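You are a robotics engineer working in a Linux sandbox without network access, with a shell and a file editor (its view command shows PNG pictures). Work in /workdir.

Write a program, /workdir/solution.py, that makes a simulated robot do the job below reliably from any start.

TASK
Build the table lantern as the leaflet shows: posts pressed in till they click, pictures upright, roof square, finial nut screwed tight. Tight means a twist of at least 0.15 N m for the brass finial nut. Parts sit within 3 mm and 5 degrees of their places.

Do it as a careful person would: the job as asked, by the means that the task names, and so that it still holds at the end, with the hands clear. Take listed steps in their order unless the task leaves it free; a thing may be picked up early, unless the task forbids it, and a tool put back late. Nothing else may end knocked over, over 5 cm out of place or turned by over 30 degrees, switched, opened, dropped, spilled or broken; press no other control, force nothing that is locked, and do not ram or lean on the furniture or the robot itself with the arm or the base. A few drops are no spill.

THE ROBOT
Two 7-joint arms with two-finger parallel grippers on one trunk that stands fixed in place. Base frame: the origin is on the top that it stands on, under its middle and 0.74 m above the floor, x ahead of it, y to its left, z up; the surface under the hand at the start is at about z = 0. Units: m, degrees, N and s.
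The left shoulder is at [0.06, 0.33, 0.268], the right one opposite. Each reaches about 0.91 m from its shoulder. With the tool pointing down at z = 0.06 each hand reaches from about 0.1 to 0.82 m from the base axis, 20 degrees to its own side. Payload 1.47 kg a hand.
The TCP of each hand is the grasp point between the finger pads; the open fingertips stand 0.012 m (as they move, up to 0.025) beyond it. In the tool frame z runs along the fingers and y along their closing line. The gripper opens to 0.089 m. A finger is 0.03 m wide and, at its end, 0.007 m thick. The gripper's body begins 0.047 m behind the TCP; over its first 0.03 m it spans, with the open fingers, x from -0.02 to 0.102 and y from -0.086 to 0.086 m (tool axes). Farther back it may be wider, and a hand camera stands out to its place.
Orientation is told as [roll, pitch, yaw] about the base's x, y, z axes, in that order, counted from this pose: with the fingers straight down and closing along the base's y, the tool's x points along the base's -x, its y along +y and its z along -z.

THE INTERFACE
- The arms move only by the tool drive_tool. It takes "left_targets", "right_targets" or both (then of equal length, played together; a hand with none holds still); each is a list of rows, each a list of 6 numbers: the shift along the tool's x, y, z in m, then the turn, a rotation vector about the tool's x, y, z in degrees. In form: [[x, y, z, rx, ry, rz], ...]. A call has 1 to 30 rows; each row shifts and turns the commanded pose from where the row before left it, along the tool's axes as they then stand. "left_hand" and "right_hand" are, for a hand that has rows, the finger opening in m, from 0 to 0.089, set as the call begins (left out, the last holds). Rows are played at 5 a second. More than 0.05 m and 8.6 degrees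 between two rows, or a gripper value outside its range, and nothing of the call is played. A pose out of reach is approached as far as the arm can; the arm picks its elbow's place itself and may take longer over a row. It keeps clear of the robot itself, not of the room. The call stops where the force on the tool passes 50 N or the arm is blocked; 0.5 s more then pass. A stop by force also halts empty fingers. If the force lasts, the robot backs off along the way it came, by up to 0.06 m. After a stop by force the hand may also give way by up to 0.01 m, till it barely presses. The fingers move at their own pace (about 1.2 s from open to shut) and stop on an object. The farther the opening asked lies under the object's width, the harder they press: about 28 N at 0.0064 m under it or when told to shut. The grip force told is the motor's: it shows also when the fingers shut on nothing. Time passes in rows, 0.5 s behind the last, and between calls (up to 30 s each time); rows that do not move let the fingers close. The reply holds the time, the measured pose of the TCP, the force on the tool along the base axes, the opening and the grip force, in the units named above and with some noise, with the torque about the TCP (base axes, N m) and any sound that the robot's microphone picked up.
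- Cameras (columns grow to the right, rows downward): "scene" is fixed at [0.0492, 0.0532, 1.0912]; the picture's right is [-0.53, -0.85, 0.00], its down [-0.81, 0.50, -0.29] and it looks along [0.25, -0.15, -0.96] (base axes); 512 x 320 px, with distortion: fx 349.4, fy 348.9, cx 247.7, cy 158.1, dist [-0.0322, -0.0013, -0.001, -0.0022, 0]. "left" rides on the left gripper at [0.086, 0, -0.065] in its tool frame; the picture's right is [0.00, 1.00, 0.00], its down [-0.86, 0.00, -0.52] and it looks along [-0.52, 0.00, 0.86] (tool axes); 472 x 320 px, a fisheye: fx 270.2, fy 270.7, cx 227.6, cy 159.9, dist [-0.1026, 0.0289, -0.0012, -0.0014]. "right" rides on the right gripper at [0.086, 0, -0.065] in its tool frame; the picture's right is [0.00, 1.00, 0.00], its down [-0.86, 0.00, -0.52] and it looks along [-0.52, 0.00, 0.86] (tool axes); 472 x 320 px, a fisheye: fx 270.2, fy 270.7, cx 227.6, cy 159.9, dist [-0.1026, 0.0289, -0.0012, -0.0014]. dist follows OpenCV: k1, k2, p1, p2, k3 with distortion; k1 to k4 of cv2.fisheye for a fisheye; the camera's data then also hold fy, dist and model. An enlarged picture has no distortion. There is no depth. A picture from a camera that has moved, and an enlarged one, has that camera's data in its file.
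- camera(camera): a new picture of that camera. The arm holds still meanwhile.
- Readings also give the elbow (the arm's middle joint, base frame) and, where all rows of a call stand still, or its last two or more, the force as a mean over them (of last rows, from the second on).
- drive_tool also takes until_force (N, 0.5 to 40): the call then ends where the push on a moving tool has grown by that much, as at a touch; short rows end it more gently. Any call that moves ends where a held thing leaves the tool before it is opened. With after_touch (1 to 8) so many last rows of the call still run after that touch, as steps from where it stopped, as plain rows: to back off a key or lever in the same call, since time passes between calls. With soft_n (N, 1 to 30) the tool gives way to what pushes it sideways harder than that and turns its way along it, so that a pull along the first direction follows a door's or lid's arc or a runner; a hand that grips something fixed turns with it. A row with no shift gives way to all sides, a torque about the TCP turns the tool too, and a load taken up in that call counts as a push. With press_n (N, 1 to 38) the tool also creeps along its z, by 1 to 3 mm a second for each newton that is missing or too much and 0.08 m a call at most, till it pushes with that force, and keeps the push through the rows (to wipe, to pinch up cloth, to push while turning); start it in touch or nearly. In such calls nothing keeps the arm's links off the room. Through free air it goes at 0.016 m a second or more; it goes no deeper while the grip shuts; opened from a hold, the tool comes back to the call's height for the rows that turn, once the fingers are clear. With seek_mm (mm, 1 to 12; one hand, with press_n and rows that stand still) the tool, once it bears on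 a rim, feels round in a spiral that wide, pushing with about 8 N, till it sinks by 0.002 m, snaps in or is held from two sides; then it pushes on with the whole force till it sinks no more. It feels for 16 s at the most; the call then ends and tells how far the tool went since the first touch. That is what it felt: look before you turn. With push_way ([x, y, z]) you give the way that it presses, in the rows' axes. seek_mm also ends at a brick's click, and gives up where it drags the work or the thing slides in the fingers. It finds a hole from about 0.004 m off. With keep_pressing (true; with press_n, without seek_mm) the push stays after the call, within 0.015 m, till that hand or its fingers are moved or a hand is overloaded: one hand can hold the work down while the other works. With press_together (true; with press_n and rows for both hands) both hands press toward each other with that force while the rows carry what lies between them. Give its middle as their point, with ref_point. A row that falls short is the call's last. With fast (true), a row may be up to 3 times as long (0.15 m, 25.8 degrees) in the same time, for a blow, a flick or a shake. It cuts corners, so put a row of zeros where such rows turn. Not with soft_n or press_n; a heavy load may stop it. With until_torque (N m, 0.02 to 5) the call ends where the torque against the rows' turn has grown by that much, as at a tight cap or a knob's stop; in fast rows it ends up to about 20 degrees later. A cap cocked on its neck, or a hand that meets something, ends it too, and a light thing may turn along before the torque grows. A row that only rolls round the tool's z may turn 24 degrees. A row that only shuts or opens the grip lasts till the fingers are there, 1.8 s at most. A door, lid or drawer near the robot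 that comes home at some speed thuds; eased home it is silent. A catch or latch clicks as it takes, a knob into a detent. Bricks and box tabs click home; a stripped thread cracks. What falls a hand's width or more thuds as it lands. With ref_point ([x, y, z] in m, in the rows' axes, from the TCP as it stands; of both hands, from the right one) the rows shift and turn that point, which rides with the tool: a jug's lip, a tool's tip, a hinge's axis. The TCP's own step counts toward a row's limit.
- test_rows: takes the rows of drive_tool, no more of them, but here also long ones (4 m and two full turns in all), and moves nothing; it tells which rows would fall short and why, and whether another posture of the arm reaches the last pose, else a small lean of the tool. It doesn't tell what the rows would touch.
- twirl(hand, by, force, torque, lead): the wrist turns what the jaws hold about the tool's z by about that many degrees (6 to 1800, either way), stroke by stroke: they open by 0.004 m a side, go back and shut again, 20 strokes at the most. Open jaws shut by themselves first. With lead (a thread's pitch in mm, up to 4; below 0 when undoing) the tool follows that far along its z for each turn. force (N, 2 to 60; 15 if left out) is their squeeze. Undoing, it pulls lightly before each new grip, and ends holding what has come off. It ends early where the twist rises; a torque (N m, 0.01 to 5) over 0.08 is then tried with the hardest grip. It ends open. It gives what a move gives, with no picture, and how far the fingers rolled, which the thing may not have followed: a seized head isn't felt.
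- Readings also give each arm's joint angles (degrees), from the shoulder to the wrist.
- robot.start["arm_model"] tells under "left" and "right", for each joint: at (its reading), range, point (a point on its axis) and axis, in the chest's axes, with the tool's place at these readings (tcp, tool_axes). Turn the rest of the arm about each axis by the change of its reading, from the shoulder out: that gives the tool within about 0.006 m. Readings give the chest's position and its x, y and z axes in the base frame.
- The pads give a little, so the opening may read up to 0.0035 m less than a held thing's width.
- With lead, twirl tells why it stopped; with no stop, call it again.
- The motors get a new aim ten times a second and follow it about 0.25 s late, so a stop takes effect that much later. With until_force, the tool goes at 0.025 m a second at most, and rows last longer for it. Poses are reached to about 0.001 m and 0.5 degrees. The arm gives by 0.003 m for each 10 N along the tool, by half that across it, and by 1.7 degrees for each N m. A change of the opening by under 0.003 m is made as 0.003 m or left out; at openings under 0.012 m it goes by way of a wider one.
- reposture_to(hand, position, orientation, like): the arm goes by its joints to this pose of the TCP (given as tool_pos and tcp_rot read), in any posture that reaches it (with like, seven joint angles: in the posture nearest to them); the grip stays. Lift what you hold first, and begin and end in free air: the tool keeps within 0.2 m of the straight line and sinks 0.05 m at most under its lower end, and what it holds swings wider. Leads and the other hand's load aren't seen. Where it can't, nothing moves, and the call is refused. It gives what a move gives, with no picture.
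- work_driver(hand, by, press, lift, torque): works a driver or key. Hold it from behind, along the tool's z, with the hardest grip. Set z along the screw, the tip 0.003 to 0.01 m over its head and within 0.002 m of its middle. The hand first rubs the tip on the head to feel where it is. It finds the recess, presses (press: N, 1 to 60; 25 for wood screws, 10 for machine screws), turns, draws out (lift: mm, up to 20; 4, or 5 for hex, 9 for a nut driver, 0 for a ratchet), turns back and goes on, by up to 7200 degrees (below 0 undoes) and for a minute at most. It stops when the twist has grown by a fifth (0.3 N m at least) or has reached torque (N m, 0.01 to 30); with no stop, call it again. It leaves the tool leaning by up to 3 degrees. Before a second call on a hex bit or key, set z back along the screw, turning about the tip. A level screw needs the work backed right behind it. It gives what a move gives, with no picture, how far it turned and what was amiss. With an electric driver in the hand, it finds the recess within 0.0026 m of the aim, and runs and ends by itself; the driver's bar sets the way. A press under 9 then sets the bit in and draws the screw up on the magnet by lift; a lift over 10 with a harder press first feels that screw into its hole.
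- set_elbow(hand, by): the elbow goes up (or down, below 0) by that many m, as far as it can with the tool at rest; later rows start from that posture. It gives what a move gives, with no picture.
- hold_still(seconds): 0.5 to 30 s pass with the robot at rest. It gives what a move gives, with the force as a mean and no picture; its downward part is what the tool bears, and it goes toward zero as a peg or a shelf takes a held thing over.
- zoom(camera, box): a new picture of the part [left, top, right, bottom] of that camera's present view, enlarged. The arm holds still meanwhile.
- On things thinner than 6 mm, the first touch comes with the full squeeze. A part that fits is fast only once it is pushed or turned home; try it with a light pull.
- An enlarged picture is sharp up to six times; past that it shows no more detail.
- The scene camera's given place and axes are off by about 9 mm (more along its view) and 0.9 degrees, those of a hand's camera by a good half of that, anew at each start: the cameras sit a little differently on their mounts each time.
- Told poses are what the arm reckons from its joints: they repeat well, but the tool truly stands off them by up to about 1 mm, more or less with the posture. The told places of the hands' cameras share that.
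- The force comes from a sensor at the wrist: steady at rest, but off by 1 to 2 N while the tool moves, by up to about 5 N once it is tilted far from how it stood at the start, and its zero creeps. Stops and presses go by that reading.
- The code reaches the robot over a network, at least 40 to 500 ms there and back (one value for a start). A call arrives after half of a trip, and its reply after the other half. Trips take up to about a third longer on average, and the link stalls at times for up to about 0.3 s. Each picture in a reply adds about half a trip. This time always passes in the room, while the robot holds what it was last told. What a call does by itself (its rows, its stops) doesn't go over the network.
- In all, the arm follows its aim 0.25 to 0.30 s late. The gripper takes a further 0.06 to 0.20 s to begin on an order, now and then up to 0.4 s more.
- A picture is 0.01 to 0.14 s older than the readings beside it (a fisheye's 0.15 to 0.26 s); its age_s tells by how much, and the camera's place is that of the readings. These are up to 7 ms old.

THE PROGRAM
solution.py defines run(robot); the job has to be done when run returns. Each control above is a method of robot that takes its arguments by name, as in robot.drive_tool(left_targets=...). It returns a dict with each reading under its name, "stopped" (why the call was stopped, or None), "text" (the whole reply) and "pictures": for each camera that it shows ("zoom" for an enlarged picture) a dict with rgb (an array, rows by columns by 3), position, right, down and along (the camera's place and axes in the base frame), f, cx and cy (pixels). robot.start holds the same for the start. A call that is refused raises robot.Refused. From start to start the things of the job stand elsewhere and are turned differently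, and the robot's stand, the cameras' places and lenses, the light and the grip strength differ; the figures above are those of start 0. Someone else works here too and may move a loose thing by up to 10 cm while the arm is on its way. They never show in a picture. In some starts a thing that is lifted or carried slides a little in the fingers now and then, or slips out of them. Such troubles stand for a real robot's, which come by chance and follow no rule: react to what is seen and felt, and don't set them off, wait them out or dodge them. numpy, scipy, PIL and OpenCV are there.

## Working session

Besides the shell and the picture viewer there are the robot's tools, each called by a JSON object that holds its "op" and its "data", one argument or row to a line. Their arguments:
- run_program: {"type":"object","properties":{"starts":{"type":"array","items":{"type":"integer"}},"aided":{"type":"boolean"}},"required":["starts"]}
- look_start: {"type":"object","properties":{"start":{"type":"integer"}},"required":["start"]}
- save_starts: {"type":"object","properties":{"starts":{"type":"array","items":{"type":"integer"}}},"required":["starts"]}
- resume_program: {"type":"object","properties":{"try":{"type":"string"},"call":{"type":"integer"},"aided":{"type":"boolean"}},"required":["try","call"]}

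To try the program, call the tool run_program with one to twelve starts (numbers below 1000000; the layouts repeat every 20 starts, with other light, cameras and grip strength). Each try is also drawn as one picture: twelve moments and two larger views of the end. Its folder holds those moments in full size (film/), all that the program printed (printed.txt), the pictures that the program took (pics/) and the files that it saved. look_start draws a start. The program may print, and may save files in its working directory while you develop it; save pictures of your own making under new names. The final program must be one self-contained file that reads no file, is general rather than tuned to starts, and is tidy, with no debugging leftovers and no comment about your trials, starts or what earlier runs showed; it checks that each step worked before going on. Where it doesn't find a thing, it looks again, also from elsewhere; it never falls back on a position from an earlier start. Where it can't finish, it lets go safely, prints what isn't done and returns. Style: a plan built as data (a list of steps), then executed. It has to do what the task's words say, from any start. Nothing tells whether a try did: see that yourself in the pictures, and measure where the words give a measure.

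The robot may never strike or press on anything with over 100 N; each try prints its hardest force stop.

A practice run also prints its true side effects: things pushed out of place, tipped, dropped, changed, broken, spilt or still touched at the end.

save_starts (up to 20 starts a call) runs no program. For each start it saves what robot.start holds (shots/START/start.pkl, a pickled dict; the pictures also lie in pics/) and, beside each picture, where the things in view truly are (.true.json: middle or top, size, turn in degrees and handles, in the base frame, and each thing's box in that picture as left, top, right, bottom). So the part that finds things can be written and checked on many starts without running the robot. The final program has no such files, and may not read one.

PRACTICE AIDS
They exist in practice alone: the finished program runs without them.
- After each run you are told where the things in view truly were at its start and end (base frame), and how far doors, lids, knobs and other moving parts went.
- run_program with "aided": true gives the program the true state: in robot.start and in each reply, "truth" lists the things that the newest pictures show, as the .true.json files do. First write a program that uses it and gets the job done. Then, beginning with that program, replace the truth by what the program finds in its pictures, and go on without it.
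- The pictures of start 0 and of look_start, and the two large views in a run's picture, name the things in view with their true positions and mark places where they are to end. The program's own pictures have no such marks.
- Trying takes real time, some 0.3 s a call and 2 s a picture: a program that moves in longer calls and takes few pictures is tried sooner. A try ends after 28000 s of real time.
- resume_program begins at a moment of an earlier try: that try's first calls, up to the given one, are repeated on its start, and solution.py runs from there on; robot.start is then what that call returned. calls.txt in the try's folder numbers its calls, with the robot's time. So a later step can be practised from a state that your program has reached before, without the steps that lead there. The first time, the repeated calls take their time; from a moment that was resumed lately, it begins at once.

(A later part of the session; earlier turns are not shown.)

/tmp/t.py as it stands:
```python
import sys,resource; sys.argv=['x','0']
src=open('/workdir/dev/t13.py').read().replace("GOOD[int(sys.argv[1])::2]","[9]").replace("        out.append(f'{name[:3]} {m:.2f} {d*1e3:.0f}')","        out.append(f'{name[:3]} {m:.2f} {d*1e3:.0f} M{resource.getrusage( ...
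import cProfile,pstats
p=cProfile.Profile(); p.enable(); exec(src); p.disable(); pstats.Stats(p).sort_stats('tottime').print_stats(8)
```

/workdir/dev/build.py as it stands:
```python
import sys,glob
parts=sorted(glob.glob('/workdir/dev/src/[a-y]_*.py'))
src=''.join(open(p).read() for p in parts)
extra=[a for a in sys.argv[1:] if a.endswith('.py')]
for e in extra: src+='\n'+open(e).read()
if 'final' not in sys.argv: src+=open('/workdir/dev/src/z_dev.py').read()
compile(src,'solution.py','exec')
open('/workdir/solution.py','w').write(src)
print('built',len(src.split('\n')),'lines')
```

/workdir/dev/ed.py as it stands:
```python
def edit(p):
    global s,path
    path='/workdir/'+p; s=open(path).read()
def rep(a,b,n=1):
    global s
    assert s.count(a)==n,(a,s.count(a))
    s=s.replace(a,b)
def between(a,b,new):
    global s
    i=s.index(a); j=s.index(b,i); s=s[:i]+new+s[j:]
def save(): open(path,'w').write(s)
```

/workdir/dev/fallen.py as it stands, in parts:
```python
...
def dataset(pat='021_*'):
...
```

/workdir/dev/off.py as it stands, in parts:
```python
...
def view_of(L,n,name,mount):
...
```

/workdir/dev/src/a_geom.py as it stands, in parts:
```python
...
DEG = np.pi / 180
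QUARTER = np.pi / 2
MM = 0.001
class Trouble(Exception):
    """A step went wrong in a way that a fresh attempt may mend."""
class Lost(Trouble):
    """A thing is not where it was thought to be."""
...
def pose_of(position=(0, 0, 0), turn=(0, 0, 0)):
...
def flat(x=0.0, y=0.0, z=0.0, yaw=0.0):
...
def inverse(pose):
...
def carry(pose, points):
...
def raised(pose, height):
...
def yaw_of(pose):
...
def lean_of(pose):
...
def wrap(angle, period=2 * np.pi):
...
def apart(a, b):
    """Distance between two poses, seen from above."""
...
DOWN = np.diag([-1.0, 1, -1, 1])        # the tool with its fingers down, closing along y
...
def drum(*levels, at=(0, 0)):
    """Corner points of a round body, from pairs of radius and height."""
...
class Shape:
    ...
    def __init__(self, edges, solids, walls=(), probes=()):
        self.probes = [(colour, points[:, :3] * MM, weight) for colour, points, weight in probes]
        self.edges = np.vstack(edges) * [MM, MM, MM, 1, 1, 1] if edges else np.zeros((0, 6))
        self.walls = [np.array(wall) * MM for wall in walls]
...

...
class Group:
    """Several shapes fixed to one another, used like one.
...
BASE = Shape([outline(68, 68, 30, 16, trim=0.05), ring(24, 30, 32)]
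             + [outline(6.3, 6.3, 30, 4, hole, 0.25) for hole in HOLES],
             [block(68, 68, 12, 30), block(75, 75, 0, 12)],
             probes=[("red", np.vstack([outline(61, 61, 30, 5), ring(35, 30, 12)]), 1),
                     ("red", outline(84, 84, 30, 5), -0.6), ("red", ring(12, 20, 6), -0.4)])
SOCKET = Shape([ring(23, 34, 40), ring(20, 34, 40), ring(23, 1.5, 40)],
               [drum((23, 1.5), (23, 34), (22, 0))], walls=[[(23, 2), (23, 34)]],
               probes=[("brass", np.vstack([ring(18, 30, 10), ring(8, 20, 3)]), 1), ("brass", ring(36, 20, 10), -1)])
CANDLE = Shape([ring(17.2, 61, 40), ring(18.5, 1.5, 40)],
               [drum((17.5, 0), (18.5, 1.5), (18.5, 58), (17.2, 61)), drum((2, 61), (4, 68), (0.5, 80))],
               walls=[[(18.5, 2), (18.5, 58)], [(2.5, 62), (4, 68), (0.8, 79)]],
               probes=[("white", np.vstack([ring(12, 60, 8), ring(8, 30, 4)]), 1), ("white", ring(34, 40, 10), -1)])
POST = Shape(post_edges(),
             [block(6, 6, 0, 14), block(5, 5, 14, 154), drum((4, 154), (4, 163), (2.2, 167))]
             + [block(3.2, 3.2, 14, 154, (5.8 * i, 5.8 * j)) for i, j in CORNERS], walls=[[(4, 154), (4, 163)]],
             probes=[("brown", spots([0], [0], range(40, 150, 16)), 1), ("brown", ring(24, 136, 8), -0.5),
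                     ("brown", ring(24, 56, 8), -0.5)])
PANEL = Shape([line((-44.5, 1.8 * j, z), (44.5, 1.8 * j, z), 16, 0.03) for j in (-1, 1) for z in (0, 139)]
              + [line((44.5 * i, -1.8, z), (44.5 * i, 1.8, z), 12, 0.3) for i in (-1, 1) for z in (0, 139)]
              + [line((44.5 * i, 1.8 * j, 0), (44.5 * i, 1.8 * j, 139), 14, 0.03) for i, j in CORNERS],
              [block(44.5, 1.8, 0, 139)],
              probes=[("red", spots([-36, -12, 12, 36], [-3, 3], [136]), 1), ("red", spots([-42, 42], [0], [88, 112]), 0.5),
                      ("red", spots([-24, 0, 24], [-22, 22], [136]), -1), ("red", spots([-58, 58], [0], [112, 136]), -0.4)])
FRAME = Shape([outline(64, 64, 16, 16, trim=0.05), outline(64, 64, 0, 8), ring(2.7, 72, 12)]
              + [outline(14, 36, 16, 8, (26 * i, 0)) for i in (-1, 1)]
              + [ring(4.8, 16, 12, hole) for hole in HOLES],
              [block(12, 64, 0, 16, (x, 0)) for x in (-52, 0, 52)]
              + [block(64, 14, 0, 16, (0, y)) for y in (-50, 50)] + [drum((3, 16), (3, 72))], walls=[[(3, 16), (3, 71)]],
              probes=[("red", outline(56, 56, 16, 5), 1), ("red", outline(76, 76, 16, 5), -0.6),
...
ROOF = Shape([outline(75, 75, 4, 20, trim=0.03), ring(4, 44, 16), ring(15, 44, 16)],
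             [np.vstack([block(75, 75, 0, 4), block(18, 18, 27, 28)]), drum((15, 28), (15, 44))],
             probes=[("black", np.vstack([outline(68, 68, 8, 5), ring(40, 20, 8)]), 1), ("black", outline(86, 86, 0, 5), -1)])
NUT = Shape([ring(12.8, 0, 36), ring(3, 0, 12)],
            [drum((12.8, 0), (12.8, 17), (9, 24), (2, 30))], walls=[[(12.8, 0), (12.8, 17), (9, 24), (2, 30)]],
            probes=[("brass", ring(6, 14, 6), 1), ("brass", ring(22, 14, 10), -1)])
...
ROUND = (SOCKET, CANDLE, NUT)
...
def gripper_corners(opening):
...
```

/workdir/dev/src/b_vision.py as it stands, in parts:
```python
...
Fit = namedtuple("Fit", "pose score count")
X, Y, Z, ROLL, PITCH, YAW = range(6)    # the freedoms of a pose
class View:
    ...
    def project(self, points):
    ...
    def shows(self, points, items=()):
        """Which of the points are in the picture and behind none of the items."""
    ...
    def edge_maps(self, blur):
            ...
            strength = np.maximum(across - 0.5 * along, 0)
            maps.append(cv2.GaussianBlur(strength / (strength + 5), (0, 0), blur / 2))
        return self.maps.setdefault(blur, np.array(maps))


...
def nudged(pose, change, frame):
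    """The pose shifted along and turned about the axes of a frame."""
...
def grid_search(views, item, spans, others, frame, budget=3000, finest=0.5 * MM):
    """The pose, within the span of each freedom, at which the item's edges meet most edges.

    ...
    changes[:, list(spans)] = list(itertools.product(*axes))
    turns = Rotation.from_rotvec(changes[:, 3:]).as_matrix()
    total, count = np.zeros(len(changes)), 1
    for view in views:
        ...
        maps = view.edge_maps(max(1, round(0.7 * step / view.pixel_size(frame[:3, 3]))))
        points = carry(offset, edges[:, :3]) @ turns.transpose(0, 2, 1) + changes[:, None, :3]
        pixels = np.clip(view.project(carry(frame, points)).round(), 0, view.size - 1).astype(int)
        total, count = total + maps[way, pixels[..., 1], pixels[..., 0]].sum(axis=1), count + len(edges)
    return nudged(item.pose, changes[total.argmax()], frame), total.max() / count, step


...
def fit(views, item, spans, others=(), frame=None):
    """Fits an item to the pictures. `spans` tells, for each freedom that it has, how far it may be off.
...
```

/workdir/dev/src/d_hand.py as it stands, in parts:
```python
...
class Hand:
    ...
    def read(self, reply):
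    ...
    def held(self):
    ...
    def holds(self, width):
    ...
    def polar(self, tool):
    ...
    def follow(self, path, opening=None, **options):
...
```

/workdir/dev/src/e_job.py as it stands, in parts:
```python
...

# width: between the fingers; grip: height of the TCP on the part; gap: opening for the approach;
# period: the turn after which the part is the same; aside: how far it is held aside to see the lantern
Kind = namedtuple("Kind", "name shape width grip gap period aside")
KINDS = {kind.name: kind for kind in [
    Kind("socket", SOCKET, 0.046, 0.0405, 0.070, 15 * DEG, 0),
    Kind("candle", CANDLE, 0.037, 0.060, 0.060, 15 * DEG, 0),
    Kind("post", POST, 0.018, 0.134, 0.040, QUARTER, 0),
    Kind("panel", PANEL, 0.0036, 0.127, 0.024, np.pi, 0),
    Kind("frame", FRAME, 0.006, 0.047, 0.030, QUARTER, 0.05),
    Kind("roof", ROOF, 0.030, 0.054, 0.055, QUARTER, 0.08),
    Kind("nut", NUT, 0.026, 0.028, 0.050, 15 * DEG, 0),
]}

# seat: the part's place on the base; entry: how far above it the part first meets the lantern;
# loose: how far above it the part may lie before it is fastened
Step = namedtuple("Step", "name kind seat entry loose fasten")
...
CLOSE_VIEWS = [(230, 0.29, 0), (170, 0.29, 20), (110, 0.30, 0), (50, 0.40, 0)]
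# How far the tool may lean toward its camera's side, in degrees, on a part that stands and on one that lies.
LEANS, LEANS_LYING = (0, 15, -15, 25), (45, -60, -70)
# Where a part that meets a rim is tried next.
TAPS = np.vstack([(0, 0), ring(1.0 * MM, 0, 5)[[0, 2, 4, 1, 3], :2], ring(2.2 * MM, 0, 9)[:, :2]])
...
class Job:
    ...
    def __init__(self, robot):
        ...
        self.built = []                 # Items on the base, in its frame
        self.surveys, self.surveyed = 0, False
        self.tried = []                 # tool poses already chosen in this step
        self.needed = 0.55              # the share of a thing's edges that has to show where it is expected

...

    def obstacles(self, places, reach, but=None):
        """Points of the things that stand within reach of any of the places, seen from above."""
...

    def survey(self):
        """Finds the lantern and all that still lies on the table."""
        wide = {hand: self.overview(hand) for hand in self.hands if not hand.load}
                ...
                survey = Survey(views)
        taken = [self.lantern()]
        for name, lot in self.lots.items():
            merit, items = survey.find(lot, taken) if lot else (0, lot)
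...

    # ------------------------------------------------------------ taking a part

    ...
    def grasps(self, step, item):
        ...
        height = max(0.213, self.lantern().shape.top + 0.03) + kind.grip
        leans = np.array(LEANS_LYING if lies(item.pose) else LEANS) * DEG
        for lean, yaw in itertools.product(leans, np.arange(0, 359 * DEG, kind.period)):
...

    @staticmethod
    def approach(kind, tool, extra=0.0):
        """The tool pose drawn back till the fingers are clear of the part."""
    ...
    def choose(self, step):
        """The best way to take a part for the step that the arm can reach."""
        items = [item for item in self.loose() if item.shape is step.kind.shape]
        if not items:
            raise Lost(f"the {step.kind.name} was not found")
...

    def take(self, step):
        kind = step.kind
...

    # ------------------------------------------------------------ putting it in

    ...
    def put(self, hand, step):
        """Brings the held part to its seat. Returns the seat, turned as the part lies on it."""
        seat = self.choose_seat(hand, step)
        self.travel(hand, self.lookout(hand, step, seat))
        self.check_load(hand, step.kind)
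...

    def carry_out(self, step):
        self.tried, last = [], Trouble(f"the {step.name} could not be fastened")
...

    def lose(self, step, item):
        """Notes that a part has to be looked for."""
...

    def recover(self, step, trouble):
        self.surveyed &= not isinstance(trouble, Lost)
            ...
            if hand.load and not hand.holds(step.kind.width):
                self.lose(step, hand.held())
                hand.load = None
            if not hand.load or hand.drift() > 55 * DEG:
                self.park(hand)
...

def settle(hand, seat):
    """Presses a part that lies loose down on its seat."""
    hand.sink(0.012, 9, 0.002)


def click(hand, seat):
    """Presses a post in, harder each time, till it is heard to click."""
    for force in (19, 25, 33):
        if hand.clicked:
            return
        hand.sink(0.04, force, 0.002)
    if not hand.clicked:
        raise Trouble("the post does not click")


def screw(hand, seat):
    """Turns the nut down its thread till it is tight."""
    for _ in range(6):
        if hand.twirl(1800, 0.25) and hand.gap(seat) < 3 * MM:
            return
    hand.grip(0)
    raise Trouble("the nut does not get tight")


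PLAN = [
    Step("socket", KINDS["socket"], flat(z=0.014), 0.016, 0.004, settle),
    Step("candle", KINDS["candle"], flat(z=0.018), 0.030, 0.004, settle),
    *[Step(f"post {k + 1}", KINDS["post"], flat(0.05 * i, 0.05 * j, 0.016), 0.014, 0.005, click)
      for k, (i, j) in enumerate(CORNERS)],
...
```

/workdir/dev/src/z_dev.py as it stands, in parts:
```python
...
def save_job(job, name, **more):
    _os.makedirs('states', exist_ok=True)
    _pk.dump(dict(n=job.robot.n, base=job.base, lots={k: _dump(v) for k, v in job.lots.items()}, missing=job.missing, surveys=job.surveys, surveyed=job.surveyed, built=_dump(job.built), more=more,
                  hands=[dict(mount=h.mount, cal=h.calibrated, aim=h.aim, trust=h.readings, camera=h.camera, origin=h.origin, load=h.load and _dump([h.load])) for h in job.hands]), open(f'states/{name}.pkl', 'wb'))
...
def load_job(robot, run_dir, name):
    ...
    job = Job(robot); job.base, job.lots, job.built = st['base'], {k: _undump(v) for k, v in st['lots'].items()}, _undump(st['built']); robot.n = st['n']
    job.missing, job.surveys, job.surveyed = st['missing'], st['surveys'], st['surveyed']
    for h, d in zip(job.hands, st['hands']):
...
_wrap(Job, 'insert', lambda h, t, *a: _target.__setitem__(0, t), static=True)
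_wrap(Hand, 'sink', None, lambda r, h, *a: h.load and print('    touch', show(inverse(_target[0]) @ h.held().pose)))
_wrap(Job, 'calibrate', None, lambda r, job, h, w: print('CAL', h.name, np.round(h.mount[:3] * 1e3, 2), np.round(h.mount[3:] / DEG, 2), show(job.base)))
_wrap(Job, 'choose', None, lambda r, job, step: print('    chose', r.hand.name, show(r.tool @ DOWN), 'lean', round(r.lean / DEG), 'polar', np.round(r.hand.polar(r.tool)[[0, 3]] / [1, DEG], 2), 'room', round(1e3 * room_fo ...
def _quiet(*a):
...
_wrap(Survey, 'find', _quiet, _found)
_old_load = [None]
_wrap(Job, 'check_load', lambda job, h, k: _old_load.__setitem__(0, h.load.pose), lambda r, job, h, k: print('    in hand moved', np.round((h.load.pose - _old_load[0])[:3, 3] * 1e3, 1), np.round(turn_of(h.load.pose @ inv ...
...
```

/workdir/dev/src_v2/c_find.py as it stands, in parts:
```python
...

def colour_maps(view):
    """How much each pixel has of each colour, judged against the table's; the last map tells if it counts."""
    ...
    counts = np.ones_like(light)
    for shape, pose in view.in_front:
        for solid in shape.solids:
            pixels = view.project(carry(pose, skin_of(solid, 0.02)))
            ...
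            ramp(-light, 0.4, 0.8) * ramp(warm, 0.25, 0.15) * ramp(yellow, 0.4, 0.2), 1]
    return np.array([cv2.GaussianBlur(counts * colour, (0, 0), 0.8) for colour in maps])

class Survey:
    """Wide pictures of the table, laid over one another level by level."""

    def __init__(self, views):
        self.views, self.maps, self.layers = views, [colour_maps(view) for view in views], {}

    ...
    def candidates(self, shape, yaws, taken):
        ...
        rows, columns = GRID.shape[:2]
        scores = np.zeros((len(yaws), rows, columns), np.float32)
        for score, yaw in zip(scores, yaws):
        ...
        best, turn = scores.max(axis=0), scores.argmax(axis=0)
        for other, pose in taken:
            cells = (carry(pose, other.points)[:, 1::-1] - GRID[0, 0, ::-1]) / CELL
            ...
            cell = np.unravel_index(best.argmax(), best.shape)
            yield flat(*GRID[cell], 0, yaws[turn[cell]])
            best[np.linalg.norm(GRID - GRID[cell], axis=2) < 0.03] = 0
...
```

```bash
cd /workdir; cat > /tmp/e3.py <<'EOF'
exec(open('/workdir/dev/ed.py').read())
edit('dev/src/b_vision.py')
between("        points = carry(offset, edges[:, :3]) @ turns","    return nudged(item.pose, changes[total","""        points, count = carry(offset, edges[:, :3]), count + len(edges)
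        for first in range(0, len(changes), 50):
            some = slice(first, first + 50)
            pixels = view.project(points @ turns[some].transpose(0, 2, 1) + shifts[some, None])
            pixels = np.clip(pixels + 0.5, 0, view.size - 1).astype(int)
            total[some] += maps[way, pixels[..., 1], pixels[..., 0]].sum(axis=1)
""")
rep("    turns = Rotation.from_rotvec(changes[:, 3:]).as_matrix()\n","    turns, shifts = frame[:3, :3] @ Rotation.from_rotvec(changes[:, 3:]).as_matrix(), carry(frame, changes[:, :3])\n")
save()
edit('dev/src/c_find.py')
rep("    return np.array([cv2.GaussianBlur(counts * colour, (0, 0), 0.8) for colour in maps])","    return np.array([cv2.GaussianBlur(counts * colour, (0, 0), 0.8) for colour in maps], np.float32)")
between("        scores = np.zeros((len(yaws), rows","        for other, pose in taken:","""        best, turn = np.zeros((2, rows, columns), np.float32)
        for yaw in yaws:
            score = np.zeros_like(best)
            for colour, points, weight in shape.probes:
                for x, y, z in carry(flat(yaw=yaw), points):
                    i, j = round(x / CELL), round(y / CELL)
                    part = self.layer(z)[colour][max(i, 0):rows + min(i, 0), max(j, 0):columns + min(j, 0)]
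                    score[max(-i, 0):rows - max(i, 0), max(-j, 0):columns - max(j, 0)] += part * (weight / len(points))
            turn[score > best] = yaw
            best = np.maximum(best, score)
""")
rep("yield flat(*GRID[cell], 0, yaws[turn[cell]])","yield flat(*GRID[cell], 0, turn[cell])")
save()
edit('dev/src/e_job.py')
between("    def take(self, step):","    # ------------------------------------------------------------ putting it in",'''    def seize(self, hand, kind, item, tool):
        """Closes the hand on a part, at a tool pose that is corrected by a close look."""
        grasp = inverse(item.pose) @ tool
        place = self.measure(hand, kind, item, self.approach(kind, tool, 0.04))
        hand.move(self.approach(kind, place @ grasp))
        if not hand.move(place @ grasp, until_force=6):
            raise Lost(f"the fingers met something on the way to the {kind.name}")
        hand.grip(0)
        if not hand.holds(kind.width):
            hand.grip(kind.gap)
            raise Lost(f"the fingers did not close on the {kind.name}")
        x, _, z = carry(inverse(hand.pose) @ place, grasp[:3, 3])
        hand.load, hand.origin = Item(kind.shape, pose_of((x, 0, z)) @ inverse(grasp)), place

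    def take(self, step):
        _, item, hand, _, tool = self.choose(step)
        self.seize(hand, step.kind, item, tool)
        self.lots = {name: [other for other in lot if other is not item] for name, lot in self.lots.items()}
        hand.move(raised(hand.aim, 0.03), 0.008)
        return hand

''')
save()
EOF
python3 /tmp/e3.py; OMP_NUM_THREADS=1 python3 /tmp/t.py | cut -c1-220 | grep -v '^$'
```

```text
181
9 B 1.39 5 | l6 0.91 0.9 | r6 0.96 0.9 | lea 1.65 2 M416 | pan 1.44 3 M419 | pos 1.34 1 M427 | fra 1.82 1 M428 | roo 1.76 2 M429 | can 1.87 1 M431 | soc 1.56 2 M431 | nut 1.87 1 M431 27
         3601278 function calls (3585885 primitive calls) in 27.632 seconds
   Ordered by: internal time
   List reduced from 2356 to 8 due to restriction <8>
   ncalls  tottime  percall  cumtime  percall filename:lineno(function)
       36    4.856    0.135    7.331    0.204 <string>:582(candidates)
    21570    4.688    0.000    5.481    0.000 <string>:348(project)
       82    2.542    0.031   12.202    0.149 <string>:420(grid_search)
   140114    2.407    0.000    2.407    0.000 {method 'reduce' of 'numpy.ufunc' objects}
    18484    2.015    0.000    3.092    0.000 <string>:175(hides)
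      291    1.091    0.004    3.378    0.012 <string>:395(edge_maps)
     6954    0.968    0.000    0.968    0.000 {remap}
```

```bash
cd /workdir; cat > /tmp/e4.py <<'EOF'
exec(open('/workdir/dev/ed.py').read())
edit('dev/src/b_vision.py')
rep("""            maps.append(cv2.GaussianBlur(strength / (strength + 5), (0, 0), blur / 2))
        return self.maps.setdefault(blur, np.array(maps))""","""            maps.append(cv2.GaussianBlur(255 * strength / (strength + 5), (0, 0), blur / 2))
        return self.maps.setdefault(blur, np.round(maps).astype(np.uint8))""")
save()
edit('dev/src/c_find.py')
rep("def colour_maps(view):","def colour_maps(view, masked):")
rep("    for shape, pose in view.in_front:\n","    for shape, pose in [*view.in_front, *masked]:\n")
rep('''    """Wide pictures of the table, laid over one another level by level."""

    def __init__(self, views):
        self.views, self.maps, self.layers = views, [colour_maps(view) for view in views], {}''','''    """Wide pictures of the table, laid over one another level by level, but for the `masked` items."""

    def __init__(self, views, masked=()):
        self.views, self.maps, self.layers = views, [colour_maps(view, masked) for view in views], {}''')
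s=s.rstrip('\n')+'''

    def strays(self, shape, tilts, near):
        """Where the colours tell of a shape that has fallen near a place, the likeliest first."""
        found = []
        for tilt in {0, 90} & set(tilts):
            group = Group([Item(shape, resting(shape, pose_of(turn=(0, tilt * DEG, 0))))])
            yaws = [0.0] if shape in ROUND and not tilt else np.arange(0, 2 * np.pi, 2 * CELL / group.radius)
            for pose in itertools.islice(self.candidates(group, yaws, []), 4):
                found.append((self.colour_score(group, pose) / (1 + (apart(pose, near) / 0.3) ** 2), pose))
        places = []
        for _, pose in sorted(found, key=lambda entry: -entry[0]):
            places += [pose] * all(apart(pose, place) > 0.03 for place in places)
        return places


def resting(shape, turn):
    """The pose of a turned shape that rests on the table, with its middle over the origin."""
    pose = turn @ flat(z=-shape.top / 2)
    return raised(pose, -carry(pose, shape.points)[:, 2].min())


def locate(views, kind, place, others):
    """Fits a part that rests at about the given place, tilted any way."""
    shape, fits = kind.shape, []
    slack, size = 0.004 + 0.1 * shape.radius, max(shape.radius, shape.top / 2)
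    others = [other for other in others if apart(other.pose, place) < other.shape.radius + 0.15]
    wide = {X: 0.01 + 0.15 * size, Y: 0.01 + 0.15 * size, Z: 0.016}
    narrow = {X: 3 * MM, Y: 3 * MM, Z: 3 * MM, ROLL: slack / size, PITCH: slack / size}
    narrow.update({} if shape in ROUND else {YAW: 0.6 * slack / shape.radius})
    for tilt in np.array(kind.tilts) * DEG:
        ways = np.arange(0, 2 * np.pi, slack / size / max(np.sin(tilt), 1e-3))
        spins = [0] if shape in ROUND or tilt == QUARTER else np.arange(0, kind.period, slack / shape.radius)
        guesses = []
        for way, spin in itertools.product(ways, spins):
            pose = raised(place @ resting(shape, flat(yaw=way) @ pose_of(turn=(0, tilt, 0)) @ flat(yaw=spin)), 0.013)
            guesses.append(grid_search(views, Item(shape, pose), wide, others, place, finest=slack / 2))
        for pose, _, _ in sorted(guesses, key=lambda guess: -guess[1])[:4]:
            fits.append(fit(views, Item(shape, pose), narrow, others, pose @ flat(z=shape.top / 2)))
        best = max(fits, key=lambda found: (found.score - 0.35) * found.count)
        if best.score > 0.8 and shape not in ROUND:
            break
    return best


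'''
save()
edit('dev/src/e_job.py')
between("# width: between the fingers","# seat: the part's place",'''# width: between the fingers; grip: height of the TCP on the part; gap: opening for the approach;
# period: the turn after which the part is the same; aside: how far it is held aside to see the lantern;
# tilts: about how it may come to rest after a fall, in degrees
Kind = namedtuple("Kind", "name shape width grip gap period aside tilts")
KINDS = {kind.name: kind for kind in [
    Kind("socket", SOCKET, 0.046, 0.0405, 0.070, 15 * DEG, 0, (0, 25, 90, 180)),
    Kind("candle", CANDLE, 0.037, 0.060, 0.060, 15 * DEG, 0, (0, 20, 90)),
    Kind("post", POST, 0.018, 0.134, 0.040, QUARTER, 0, (0, 90, 78)),
    Kind("panel", PANEL, 0.0036, 0.127, 0.024, np.pi, 0, (0, 12, 24)),
    Kind("frame", FRAME, 0.006, 0.047, 0.030, QUARTER, 0.05, (0, 12, 24)),
    Kind("roof", ROOF, 0.030, 0.054, 0.055, QUARTER, 0.08, (0, 12, 24, 38)),
    Kind("nut", NUT, 0.026, 0.028, 0.050, 15 * DEG, 0, (0, 90, 124)),
]}

''')
save()
EOF
python3 /tmp/e4.py; cat > dev/t21.py <<'EOF'
"""offline: rough places of fallen parts"""
import sys; args=sys.argv[1:]; sys.argv=sys.argv[:1]
exec(open('/workdir/dev/fallen.py').read()); import time
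for run,L,st,mounts in dataset():
    known=[Item(BASE,st['base'])]+[Item(globals()[s],p) for lot in st['lots'].values() for s,p in lot]
    V=[view_of(L,n,h,mounts[h])[0] for h,tags in st['more']['wide'].items() for n in tags]
    drops=dict(st['more']['drops']); out=[]
    for name,(h,tags,t) in st['more']['close'].items():
        k=KINDS[name]; colour=k.shape.probes[0][0]; t0=time.time()
        masked=[i for i in known if i.shape.top>.05 or i.shape.probes[0][0]==colour]
        P=Survey(V,masked).strays(k.shape,k.tilts,drops[name])
        out.append(f"{name[:3]} t{t['tilt']} z{t['centre'][2]*1e3:.0f} "+'/'.join(f"{np.hypot(*(p[:2,3]-t['centre'][:2]))*1e3:.0f}" for p in P[:3]))
    print(run[4:],' | '.join(out),flush=True)
EOF
OMP_NUM_THREADS=1 python3 dev/t21.py
```

```text
start0 nut t90 z13 7/551/739 | can t0 z40 2/445/444 | pan t26 z93 36/197/621 | fra t0 z36 1/49/52 | roo t0 z22 5/28/35
start1 nut t0 z15 3/197/164 | soc t0 z17 2/163/165 | can t83 z23 20/429/593 | pan t28 z92 34/35/192 | fra t0 z36 2/52/56 | roo t5 z31 1/31/30
start4 nut t0 z15 1/98/92 | soc t0 z17 1/106/256 | can t90 z19 15/200/536 | pos t90 z39 194/298/370 | fra t10 z52 1/50/54 | roo t21 z48 11/26/37
start6 nut t0 z15 4/176/187 | soc t22 z24 2/129/176 | pan t90 z32 794/789/709 | fra t0 z36 2/51/52 | roo t7 z31 10/36/42
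start14 nut t90 z13 3/135/155 | soc t0 z17 4/139/463 | can t90 z18 30/12/31 | pan t105 z29 140/85/824 | fra t13 z54 3/54/246 | roo t41 z66 30/41/4
start19 nut t124 z13 4/174/205 | soc t0 z17 1/185/241 | can t90 z19 11/28/373 | pan t79 z24 171/123/707 | fra t0 z36 1/52/101 | roo t9 z36 5/26/35
```

```bash
cd /workdir; cat > /tmp/e5.py <<'EOF'
exec(open('/workdir/dev/ed.py').read())
edit('dev/src/c_find.py')
rep("wide = {X: 0.01 + 0.15 * size, Y: 0.01 + 0.15 * size, Z: 0.016}","wide = {X: 0.012 + 0.15 * shape.top, Y: 0.012 + 0.15 * shape.top, Z: 0.016}")
save()
EOF
python3 /tmp/e5.py; cat > dev/t22.py <<'EOF'
"""offline: rough place, then locate"""
import sys; args=sys.argv[1:]; sys.argv=sys.argv[:1]
exec(open('/workdir/dev/fallen.py').read()); import time
ims=[]
for run,L,st,mounts in dataset():
    known=[Item(BASE,st['base'])]+[Item(globals()[s],p) for lot in st['lots'].values() for s,p in lot]
    V=[view_of(L,n,h,mounts[h])[0] for h,tags in st['more']['wide'].items() for n in tags]
    drops=dict(st['more']['drops'])
    for name,(h,tags,t) in st['more']['close'].items():
        if name not in args: continue
        k=KINDS[name]; colour=k.shape.probes[0][0]; t0=time.time()
        masked=[i for i in known if i.shape.top>.05 or i.shape.probes[0][0]==colour]
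        P=Survey(V,masked).strays(k.shape,k.tilts,drops[name]); views=[view_of(L,n,h,mounts[h])[0] for n in tags]
        r=locate(views,k,flat(*P[0][:2,3]),known); c=carry(r.pose,(0,0,k.shape.top/2))
        print(run[4:],name,t['tilt'],f"| {lean_of(r.pose)/DEG:.0f} err {np.round((c-t['centre'])*1e3,1)} s {r.score:.2f} n {r.count} {time.time()-t0:.0f}s",flush=True)
        if t['tilt']>3: ims+=[cv2.resize(overlay(v,Item(k.shape,r.pose),known,k=1),(300,300),interpolation=cv2.INTER_AREA) for v in views[:1]]
while len(ims)%4: ims.append(ims[0]*0)
cv2.imwrite(f'/workdir/v/{args[0]}.png',np.vstack([np.hstack(ims[i:i+4]) for i in range(0,len(ims),4)])[...,::-1])
EOF
export OMP_NUM_THREADS=1; nohup python3 dev/t22.py roof > /tmp/o1.txt 2>&1 &
cd /workdir; OMP_NUM_THREADS=1 nohup python3 dev/t22.py nut socket candle frame > /tmp/o2.txt 2>&1 &
sleep 1; cd /workdir; sed -n '/def attempt/,$p' dev/src/e_job.py | head -5
```

```text
    def attempt(self, step):
        """One go at a step. Tells whether it is done."""
        if not self.surveyed:
            self.survey()
        hand = next((hand for hand in self.hands if hand.load), None) or self.take(step)
```

```bash
cd /workdir; cat > /tmp/e6.py <<'EOF'
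exec(open('/workdir/dev/ed.py').read())
edit('dev/src/e_job.py')
between("# How far the tool may lean","# Where a part that meets","""# How far the tool may lean toward its camera's side on a part, in degrees, and what that costs.
LEANS = {0: 0, 15: 0.0065, -15: 0.007, 25: 0.011}
LEANS_LYING = {-70: 0, -60: 0.003, 70: 0.005, 45: 0.012}
""")
rep("        self.surveys, self.surveyed = 0, False\n","        self.surveys, self.surveyed = 0, False\n        self.stray = None               # where the step's part was last known, if it has gone astray\n")
rep('''    def obstacles(self, places''','''    def seat_under(self, step, pose):
        """The step's seat, turned to match, if a part at that pose already lies on it."""
        offset = inverse(self.base @ step.seat) @ pose
        twist = 0 if step.kind.shape in ROUND else wrap(yaw_of(offset), step.kind.period)
        if apart(offset, flat()) < 4 * MM and abs(offset[2, 3]) < step.loose + 5 * MM:
            if max(lean_of(offset), abs(twist)) < 4 * DEG:
                return step.seat @ flat(yaw=yaw_of(offset) - twist)
        return None

    def obstacles(self, places''')
rep('''    def survey(self):
''','''    def survey(self, step):
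''')
between("        taken = [self.lantern()]\n","    # ------------------------------------------------------------ taking a part",'''        if self.stray is not None:
            self.lots[step.kind.name] = []
        taken = [self.lantern()]
        for name, lot in self.lots.items():
            merit, items = survey.find(lot, taken) if lot else (0, lot)
            if merit > 1.0:
                self.lots[name] = items
                self.missing.discard(name)
            elif lot and name == step.kind.name and self.surveys > 1:
                self.lots[name], self.stray = [], lot[0].pose
            taken += [] if name in self.missing else self.lots[name]
        if self.stray is not None:
            self.search(step, views)
        self.surveyed = True

    def search(self, step, wide):
        """Finds a part that has fallen, by close looks at its seat and at the places where its colour shows."""
        kind, seat = step.kind, self.base @ step.seat
        known = [Item(shape, self.base @ pose) for shape, pose in [Item(BASE, flat()), *self.built]] + self.loose()
        masked = [item for item in known if item.shape.top > 0.05 or item.shape.colour == kind.shape.colour]
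        places = [seat] * int(apart(self.stray, seat) < 0.08) + Survey(wide, masked).strays(kind, self.stray)[:3]
        reach = 0.03 + max(kind.shape.radius, kind.shape.top / 2)
        for place in (flat(*place[:3, 3]) for place in places):
            hand, views = min(self.hands, key=lambda hand: abs(hand.polar(place)[0] - 0.38)), []
            for twist in (50, 140, 230):
                self.eye(hand, carry(place, (0, 0, 0.02)), 0.38, twist)
                views.append(hand.look(carry(place, drum((reach, 0), (reach / 2, kind.shape.top))), 0))
            found = locate(views, kind, place, known)
            if found.score > 0.62 and found.count > 40:
                self.lots[kind.name], self.stray = [Item(kind.shape, found.pose)], found.pose
                self.missing.discard(kind.name)
                return
        raise Lost(f"the {kind.name} was not found")

''')
between("        leans = np.array(LEANS_LYING","    @staticmethod\n    def approach",'''        leans = LEANS_LYING if lies(item.pose) else LEANS if self.seat_under(step, item.pose) is None else {0: 0}
        ground = max(0, carry(item.pose, kind.shape.points)[:, 2].min()) if lies(item.pose) else 0
        corners = gripper_corners(kind.width)
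        for lean, yaw in itertools.product(leans, np.arange(0, 359 * DEG, kind.period)):
            grasp = grasp_on(kind, yaw, lean * DEG)
            tool = item.pose @ grasp
            if lies(item.pose):
                tool = raised(tool, max(0, ground + 2.5 * MM - carry(tool, corners[:4])[:, 2].min()))
            if (carry(tool, corners)[:, 2].min() < 0 or carry(seat @ grasp, corners)[:, 2].min() < BASE.top
                    or lean_of(tool @ DOWN) > 65 * DEG or lies(item.pose) and abs(tool[2, 1]) > 0.2):
                continue
            stops = [raised(tool, height - tool[2, 3]), flat(*seat[:2, 3], height) @ DOWN, raised(seat, kind.grip) @ DOWN]
            for hand in self.hands:
                cost = (self.awkwardness(hand, tool, kind.gap, obstacles) + max(map(hand.strain, stops))
                        + 0.05 * max(np.hypot(*(stop[:2, 3] - hand.shoulder)) for stop in stops)
                        + 0.01 * apart(hand.pose, seat) + leans[lean] * (2 if kind.shape is NUT else 1))
                if np.isfinite(cost):
                    yield Grasp(cost, item, hand, lean, tool)

''')
rep("""        items = [item for item in self.loose() if item.shape is step.kind.shape]
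""","""        items = self.lots.get(step.kind.name) if self.stray is not None else self.loose()
        items = [item for item in items if item.shape is step.kind.shape]
""")
rep("""        hand.move(raised(hand.aim, 0.03), 0.008)
        return hand
""","""        self.stray = None
        return hand
""")
rep("""        seat = self.choose_seat(hand, step)
        self.travel(hand, self.lookout""","""        hand.move(raised(hand.aim, 0.03), 0.008)
        seat = self.choose_seat(hand, step)
        self.travel(hand, self.lookout""")
between("    def attempt(self, step):","    def carry_out(",'''    def attempt(self, step):
        """One go at a step. Tells whether it is done."""
        if not self.surveyed:
            self.survey(step)
        hand, seat = next((hand for hand in self.hands if hand.load), None), None
        if hand is None:
            hand = self.take(step)
            seat = self.seat_under(step, hand.origin)
        if seat is None:
            seat = self.put(hand, step)
        fastened = step.fasten(hand, self.base @ seat)
        item = self.release(hand, step.kind)
        if not fastened:
            self.lots[step.kind.name] = [item]
        elif step.fasten is settle and not self.stays(hand, Item(item.shape, self.base @ seat)):
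            self.stray = item.pose
            raise Lost(f"the {step.name} does not show on its seat")
        else:
            self.built.append(Item(item.shape, seat))
        return fastened

''')
between("    def lose(self, step, item):","    def recover(","")
rep("""                self.lose(step, hand.held())
                hand.load = None
""","""                self.stray, self.surveyed, hand.load = hand.held().pose, False, None
""")
between("def settle(","PLAN = [",'''def settle(hand, seat):
    """Presses a part that lies loose down on its seat."""
    hand.sink(0.02, 9, 0.002)
    if hand.gap(seat) > 4 * MM:
        raise Trouble("the part does not settle")
    return True


def click(hand, seat):
    """Presses a post in, harder each time, till it is heard to click."""
    for force in (19, 25, 33):
        if not hand.clicked:
            hand.sink(0.04, force, 0.002)
    if not hand.clicked:
        raise Trouble("the post does not click")
    return True


def screw(hand, seat):
    """Turns the nut down its thread, which takes an upright hand. Tells whether it got tight."""
    if lean_of(hand.pose @ DOWN) > 4 * DEG:
        return False
    if hand.gap(seat) > 7.5 * MM:
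        hand.sink(0.012, 4, 0.002)
    return any(hand.twirl(1800, 0.25) and hand.gap(seat) < 3 * MM for _ in range(4))


''')
save()
edit('dev/src/c_find.py')
rep('''    def strays(self, shape, tilts, near):
        """Where the colours tell of a shape that has fallen near a place, the likeliest first."""
        found = []
        for tilt in {0, 90} & set(tilts):''','''    def strays(self, kind, near):
        """Where the colours tell of a part that has fallen near a place, the likeliest first."""
        shape, found = kind.shape, []
        for tilt in {0, 90} & set(kind.tilts):''')
save()
edit('dev/src/a_geom.py')
rep("        self.edges = np.vstack(edges) *","        self.colour = probes[0][0] if probes else None\n        self.edges = np.vstack(edges) *")
save()
edit('dev/src/z_dev.py')
rep("'lean', round(r.lean / DEG)","'lean', r.lean")
rep("built=_dump(job.built), more=more,","built=_dump(job.built), more=more, stray=job.stray,")
rep("    job.missing, job.surveys,","    job.stray = st.get('stray')\n    job.missing, job.surveys,")
rep("_old_load = [None]","""_wrap(Survey, 'strays', None, lambda r, *a: print('    strays', [show(p) for p in r[:3]]))
_locate = locate
def locate(views, kind, place, others):
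    global SAVE_FITS; SAVE_FITS = False; t = _time.process_time(); r = _locate(views, kind, place, others); SAVE_FITS = True
    print(f'    locate {views[0].tag} {show(r.pose)} tilt {lean_of(r.pose)/DEG:.0f} score {r.score:.2f} n {r.count} cpu {_time.process_time()-t:.0f}')
    _os.makedirs('fits', exist_ok=True)
    for v in views: cv2.imwrite(f'fits/{v.tag}.jpg', overlay(v, Item(kind.shape, r.pose), others)[..., ::-1])
    return r
_old_load = [None]""")
rep("lambda r, h, *a: h.load and print(","lambda r, h, *a: h.load and _target[0] is not None and print(")
save()
EOF
python3 /tmp/e6.py; sed -i 's/strays(k.shape,k.tilts,drops/strays(k,drops/' dev/t2[12].py; python3 dev/build.py; sleep 240; cat /tmp/o1.txt /tmp/o2.txt
```

```text
built 1510 lines
start0 roof 0 | 0 err [0.2 1.2 1.3] s 0.92 n 336 16s
start1 roof 5 | 5 err [-1.   1.1 -0.9] s 0.85 n 336 12s
start4 roof 21 | 21 err [-0.9  0.6  0.2] s 0.96 n 336 21s
start6 roof 7 | 7 err [-0.2 -0.7 -0. ] s 0.94 n 336 12s
start14 roof 41 | 41 err [ 0.4 -0.9 -0.8] s 0.91 n 331 55s
start19 roof 9 | 9 err [0.4 0.2 0.4] s 0.89 n 336 16s
start0 nut 90 | 89 err [-2.3 -0.3  0.5] s 0.82 n 220 10s
start0 candle 0 | 0 err [-1.5  0.4  0.3] s 0.84 n 252 16s
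start0 frame 0 | 0 err [-0.2  0.9  1.5] s 0.96 n 635 19s
start1 nut 0 | 2 err [-0.2  0.2 -0.1] s 0.72 n 165 9s
start1 socket 0 | 3 err [-0.5 -5.5  5.3] s 0.46 n 173 8s
start1 candle 83 | 82 err [ 0.  -0.8  0. ] s 0.74 n 227 14s
start1 frame 0 | 1 err [-0.1  0.8 -0.7] s 0.91 n 635 20s
start4 nut 0 | 2 err [-0.9 -0.5 -0.1] s 0.57 n 163 9s
start4 socket 0 | 1 err [-0.7 -0.5  1.2] s 0.62 n 347 10s
start4 candle 90 | 87 err [-0.  -1.3  1. ] s 0.80 n 279 15s
start4 frame 10 | 11 err [-0.8  0.7  0.6] s 0.95 n 640 44s
start6 nut 0 | 1 err [0.7 0.3 0.5] s 0.79 n 135 5s
start6 socket 22 | 22 err [-0.2  0.5  1. ] s 0.76 n 310 6s
start6 frame 0 | 1 err [0.5 0.2 0.7] s 0.65 n 652 41s
start14 nut 90 | 90 err [0.1 0.4 0.7] s 0.77 n 218 5s
start14 socket 0 | 0 err [ 0.3 -1.1  1.1] s 0.58 n 348 6s
start14 candle 90 | 90 err [ 4.9 17.8  1. ] s 0.60 n 232 8s
start14 frame 13 | 13 err [-0.2 -0.7  0.9] s 0.94 n 643 22s
start19 nut 124 | 124 err [ 0.5 -0.2  0.2] s 0.71 n 256 5s
start19 socket 0 | 1 err [0.6 0.1 0.5] s 0.83 n 347 5s
start19 candle 90 | 87 err [ 0.3 -0.8 -0.3] s 0.81 n 240 8s
start19 frame 0 | 0 err [-0.3 -0.  -0.7] s 0.70 n 635 38s
```

```bash
cd /workdir; cat > /tmp/e7.py <<'EOF'
exec(open('/workdir/dev/ed.py').read())
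edit('dev/src/e_job.py')
between("        reach = 0.03 + max(kind.shape.radius, kind.shape.top / 2)","    # ------------------------------------------------------------ taking a part",'''        reach, fits = 0.03 + max(kind.shape.radius, kind.shape.top / 2), [Fit(seat, 0, 0)]
        for place in (flat(*place[:3, 3]) for place in places):
            hand, views = min(self.hands, key=lambda hand: abs(hand.polar(place)[0] - 0.38)), []
            for twist in np.array([50, 130, 210]) + 20 * (self.surveys % 3):
                self.eye(hand, carry(place, (0, 0, 0.02)), 0.38, twist)
                views.append(hand.look(carry(place, drum((reach, 0), (reach / 2, kind.shape.top))), 0))
            fits.append(locate(views, kind, place, known))
            if 0.45 < fits[-1].score < 0.7:
                middle = carry(fits[-1].pose, (0, 0, kind.shape.top / 2))
                fits.append(locate(views, kind, flat(*middle[:2], place[2, 3]), known))
            if fits[-1].score > 0.7 and fits[-1].count > 60:
                break
        best = max(fits, key=lambda found: found.score * (found.count > 60))
        if best.score < 0.45:
            raise Lost(f"the {kind.name} was not found")
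        self.lots[kind.name], self.stray = [Item(kind.shape, best.pose)], best.pose
        self.missing.discard(kind.name)

''')
save()
EOF
python3 /tmp/e7.py; cat > dev/m9.py <<'EOF'
import random as _random
DROPS = {'socket': 35, 'candle': 25, 'post 1': 15, 'post 3': 15}
PLAN[:] = PLAN[:5]
_travel, _cur, _rnd = Job.travel, [None], []
_co = Job.carry_out
def _co2(self, step): _cur[0] = step; return _co(self, step)
Job.carry_out = _co2
def _travel2(self, hand, goal, opening=None):
    name = _cur[0].name
    if hand.load and name in DROPS:
        if not _rnd: _rnd.append(_random.Random(int(self.base[0, 3] * 1e5)))
        tilt = DROPS.pop(name); self.make_way(hand); path = self.route(hand, goal)
        free = lambda p: self.obstacles([p], 0.07 + hand.load.shape.radius)[:, 2].max() < 0.035
        ks = [k for k in range(len(path) // 3, len(path)) if free(path[k])] or [len(path) // 3]
        hand.follow(path[:_rnd[0].choice(ks) + 1]); keep = hand.aim
        hand.move(hand.aim @ pose_of(turn=(0, tilt * DEG * _rnd[0].choice([-1, 1]), 0)))
        print('DROP', name, show(hand.held().pose)); hand.grip(_cur[0].kind.gap); hand.rest(1.0); hand.grip(0); hand.move(keep)
        raise Trouble('dropped on purpose')
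    return _travel(self, hand, goal, opening)
Job.travel = _travel2
EOF
python3 dev/build.py dev/m9.py
```

```text
built 1536 lines
```

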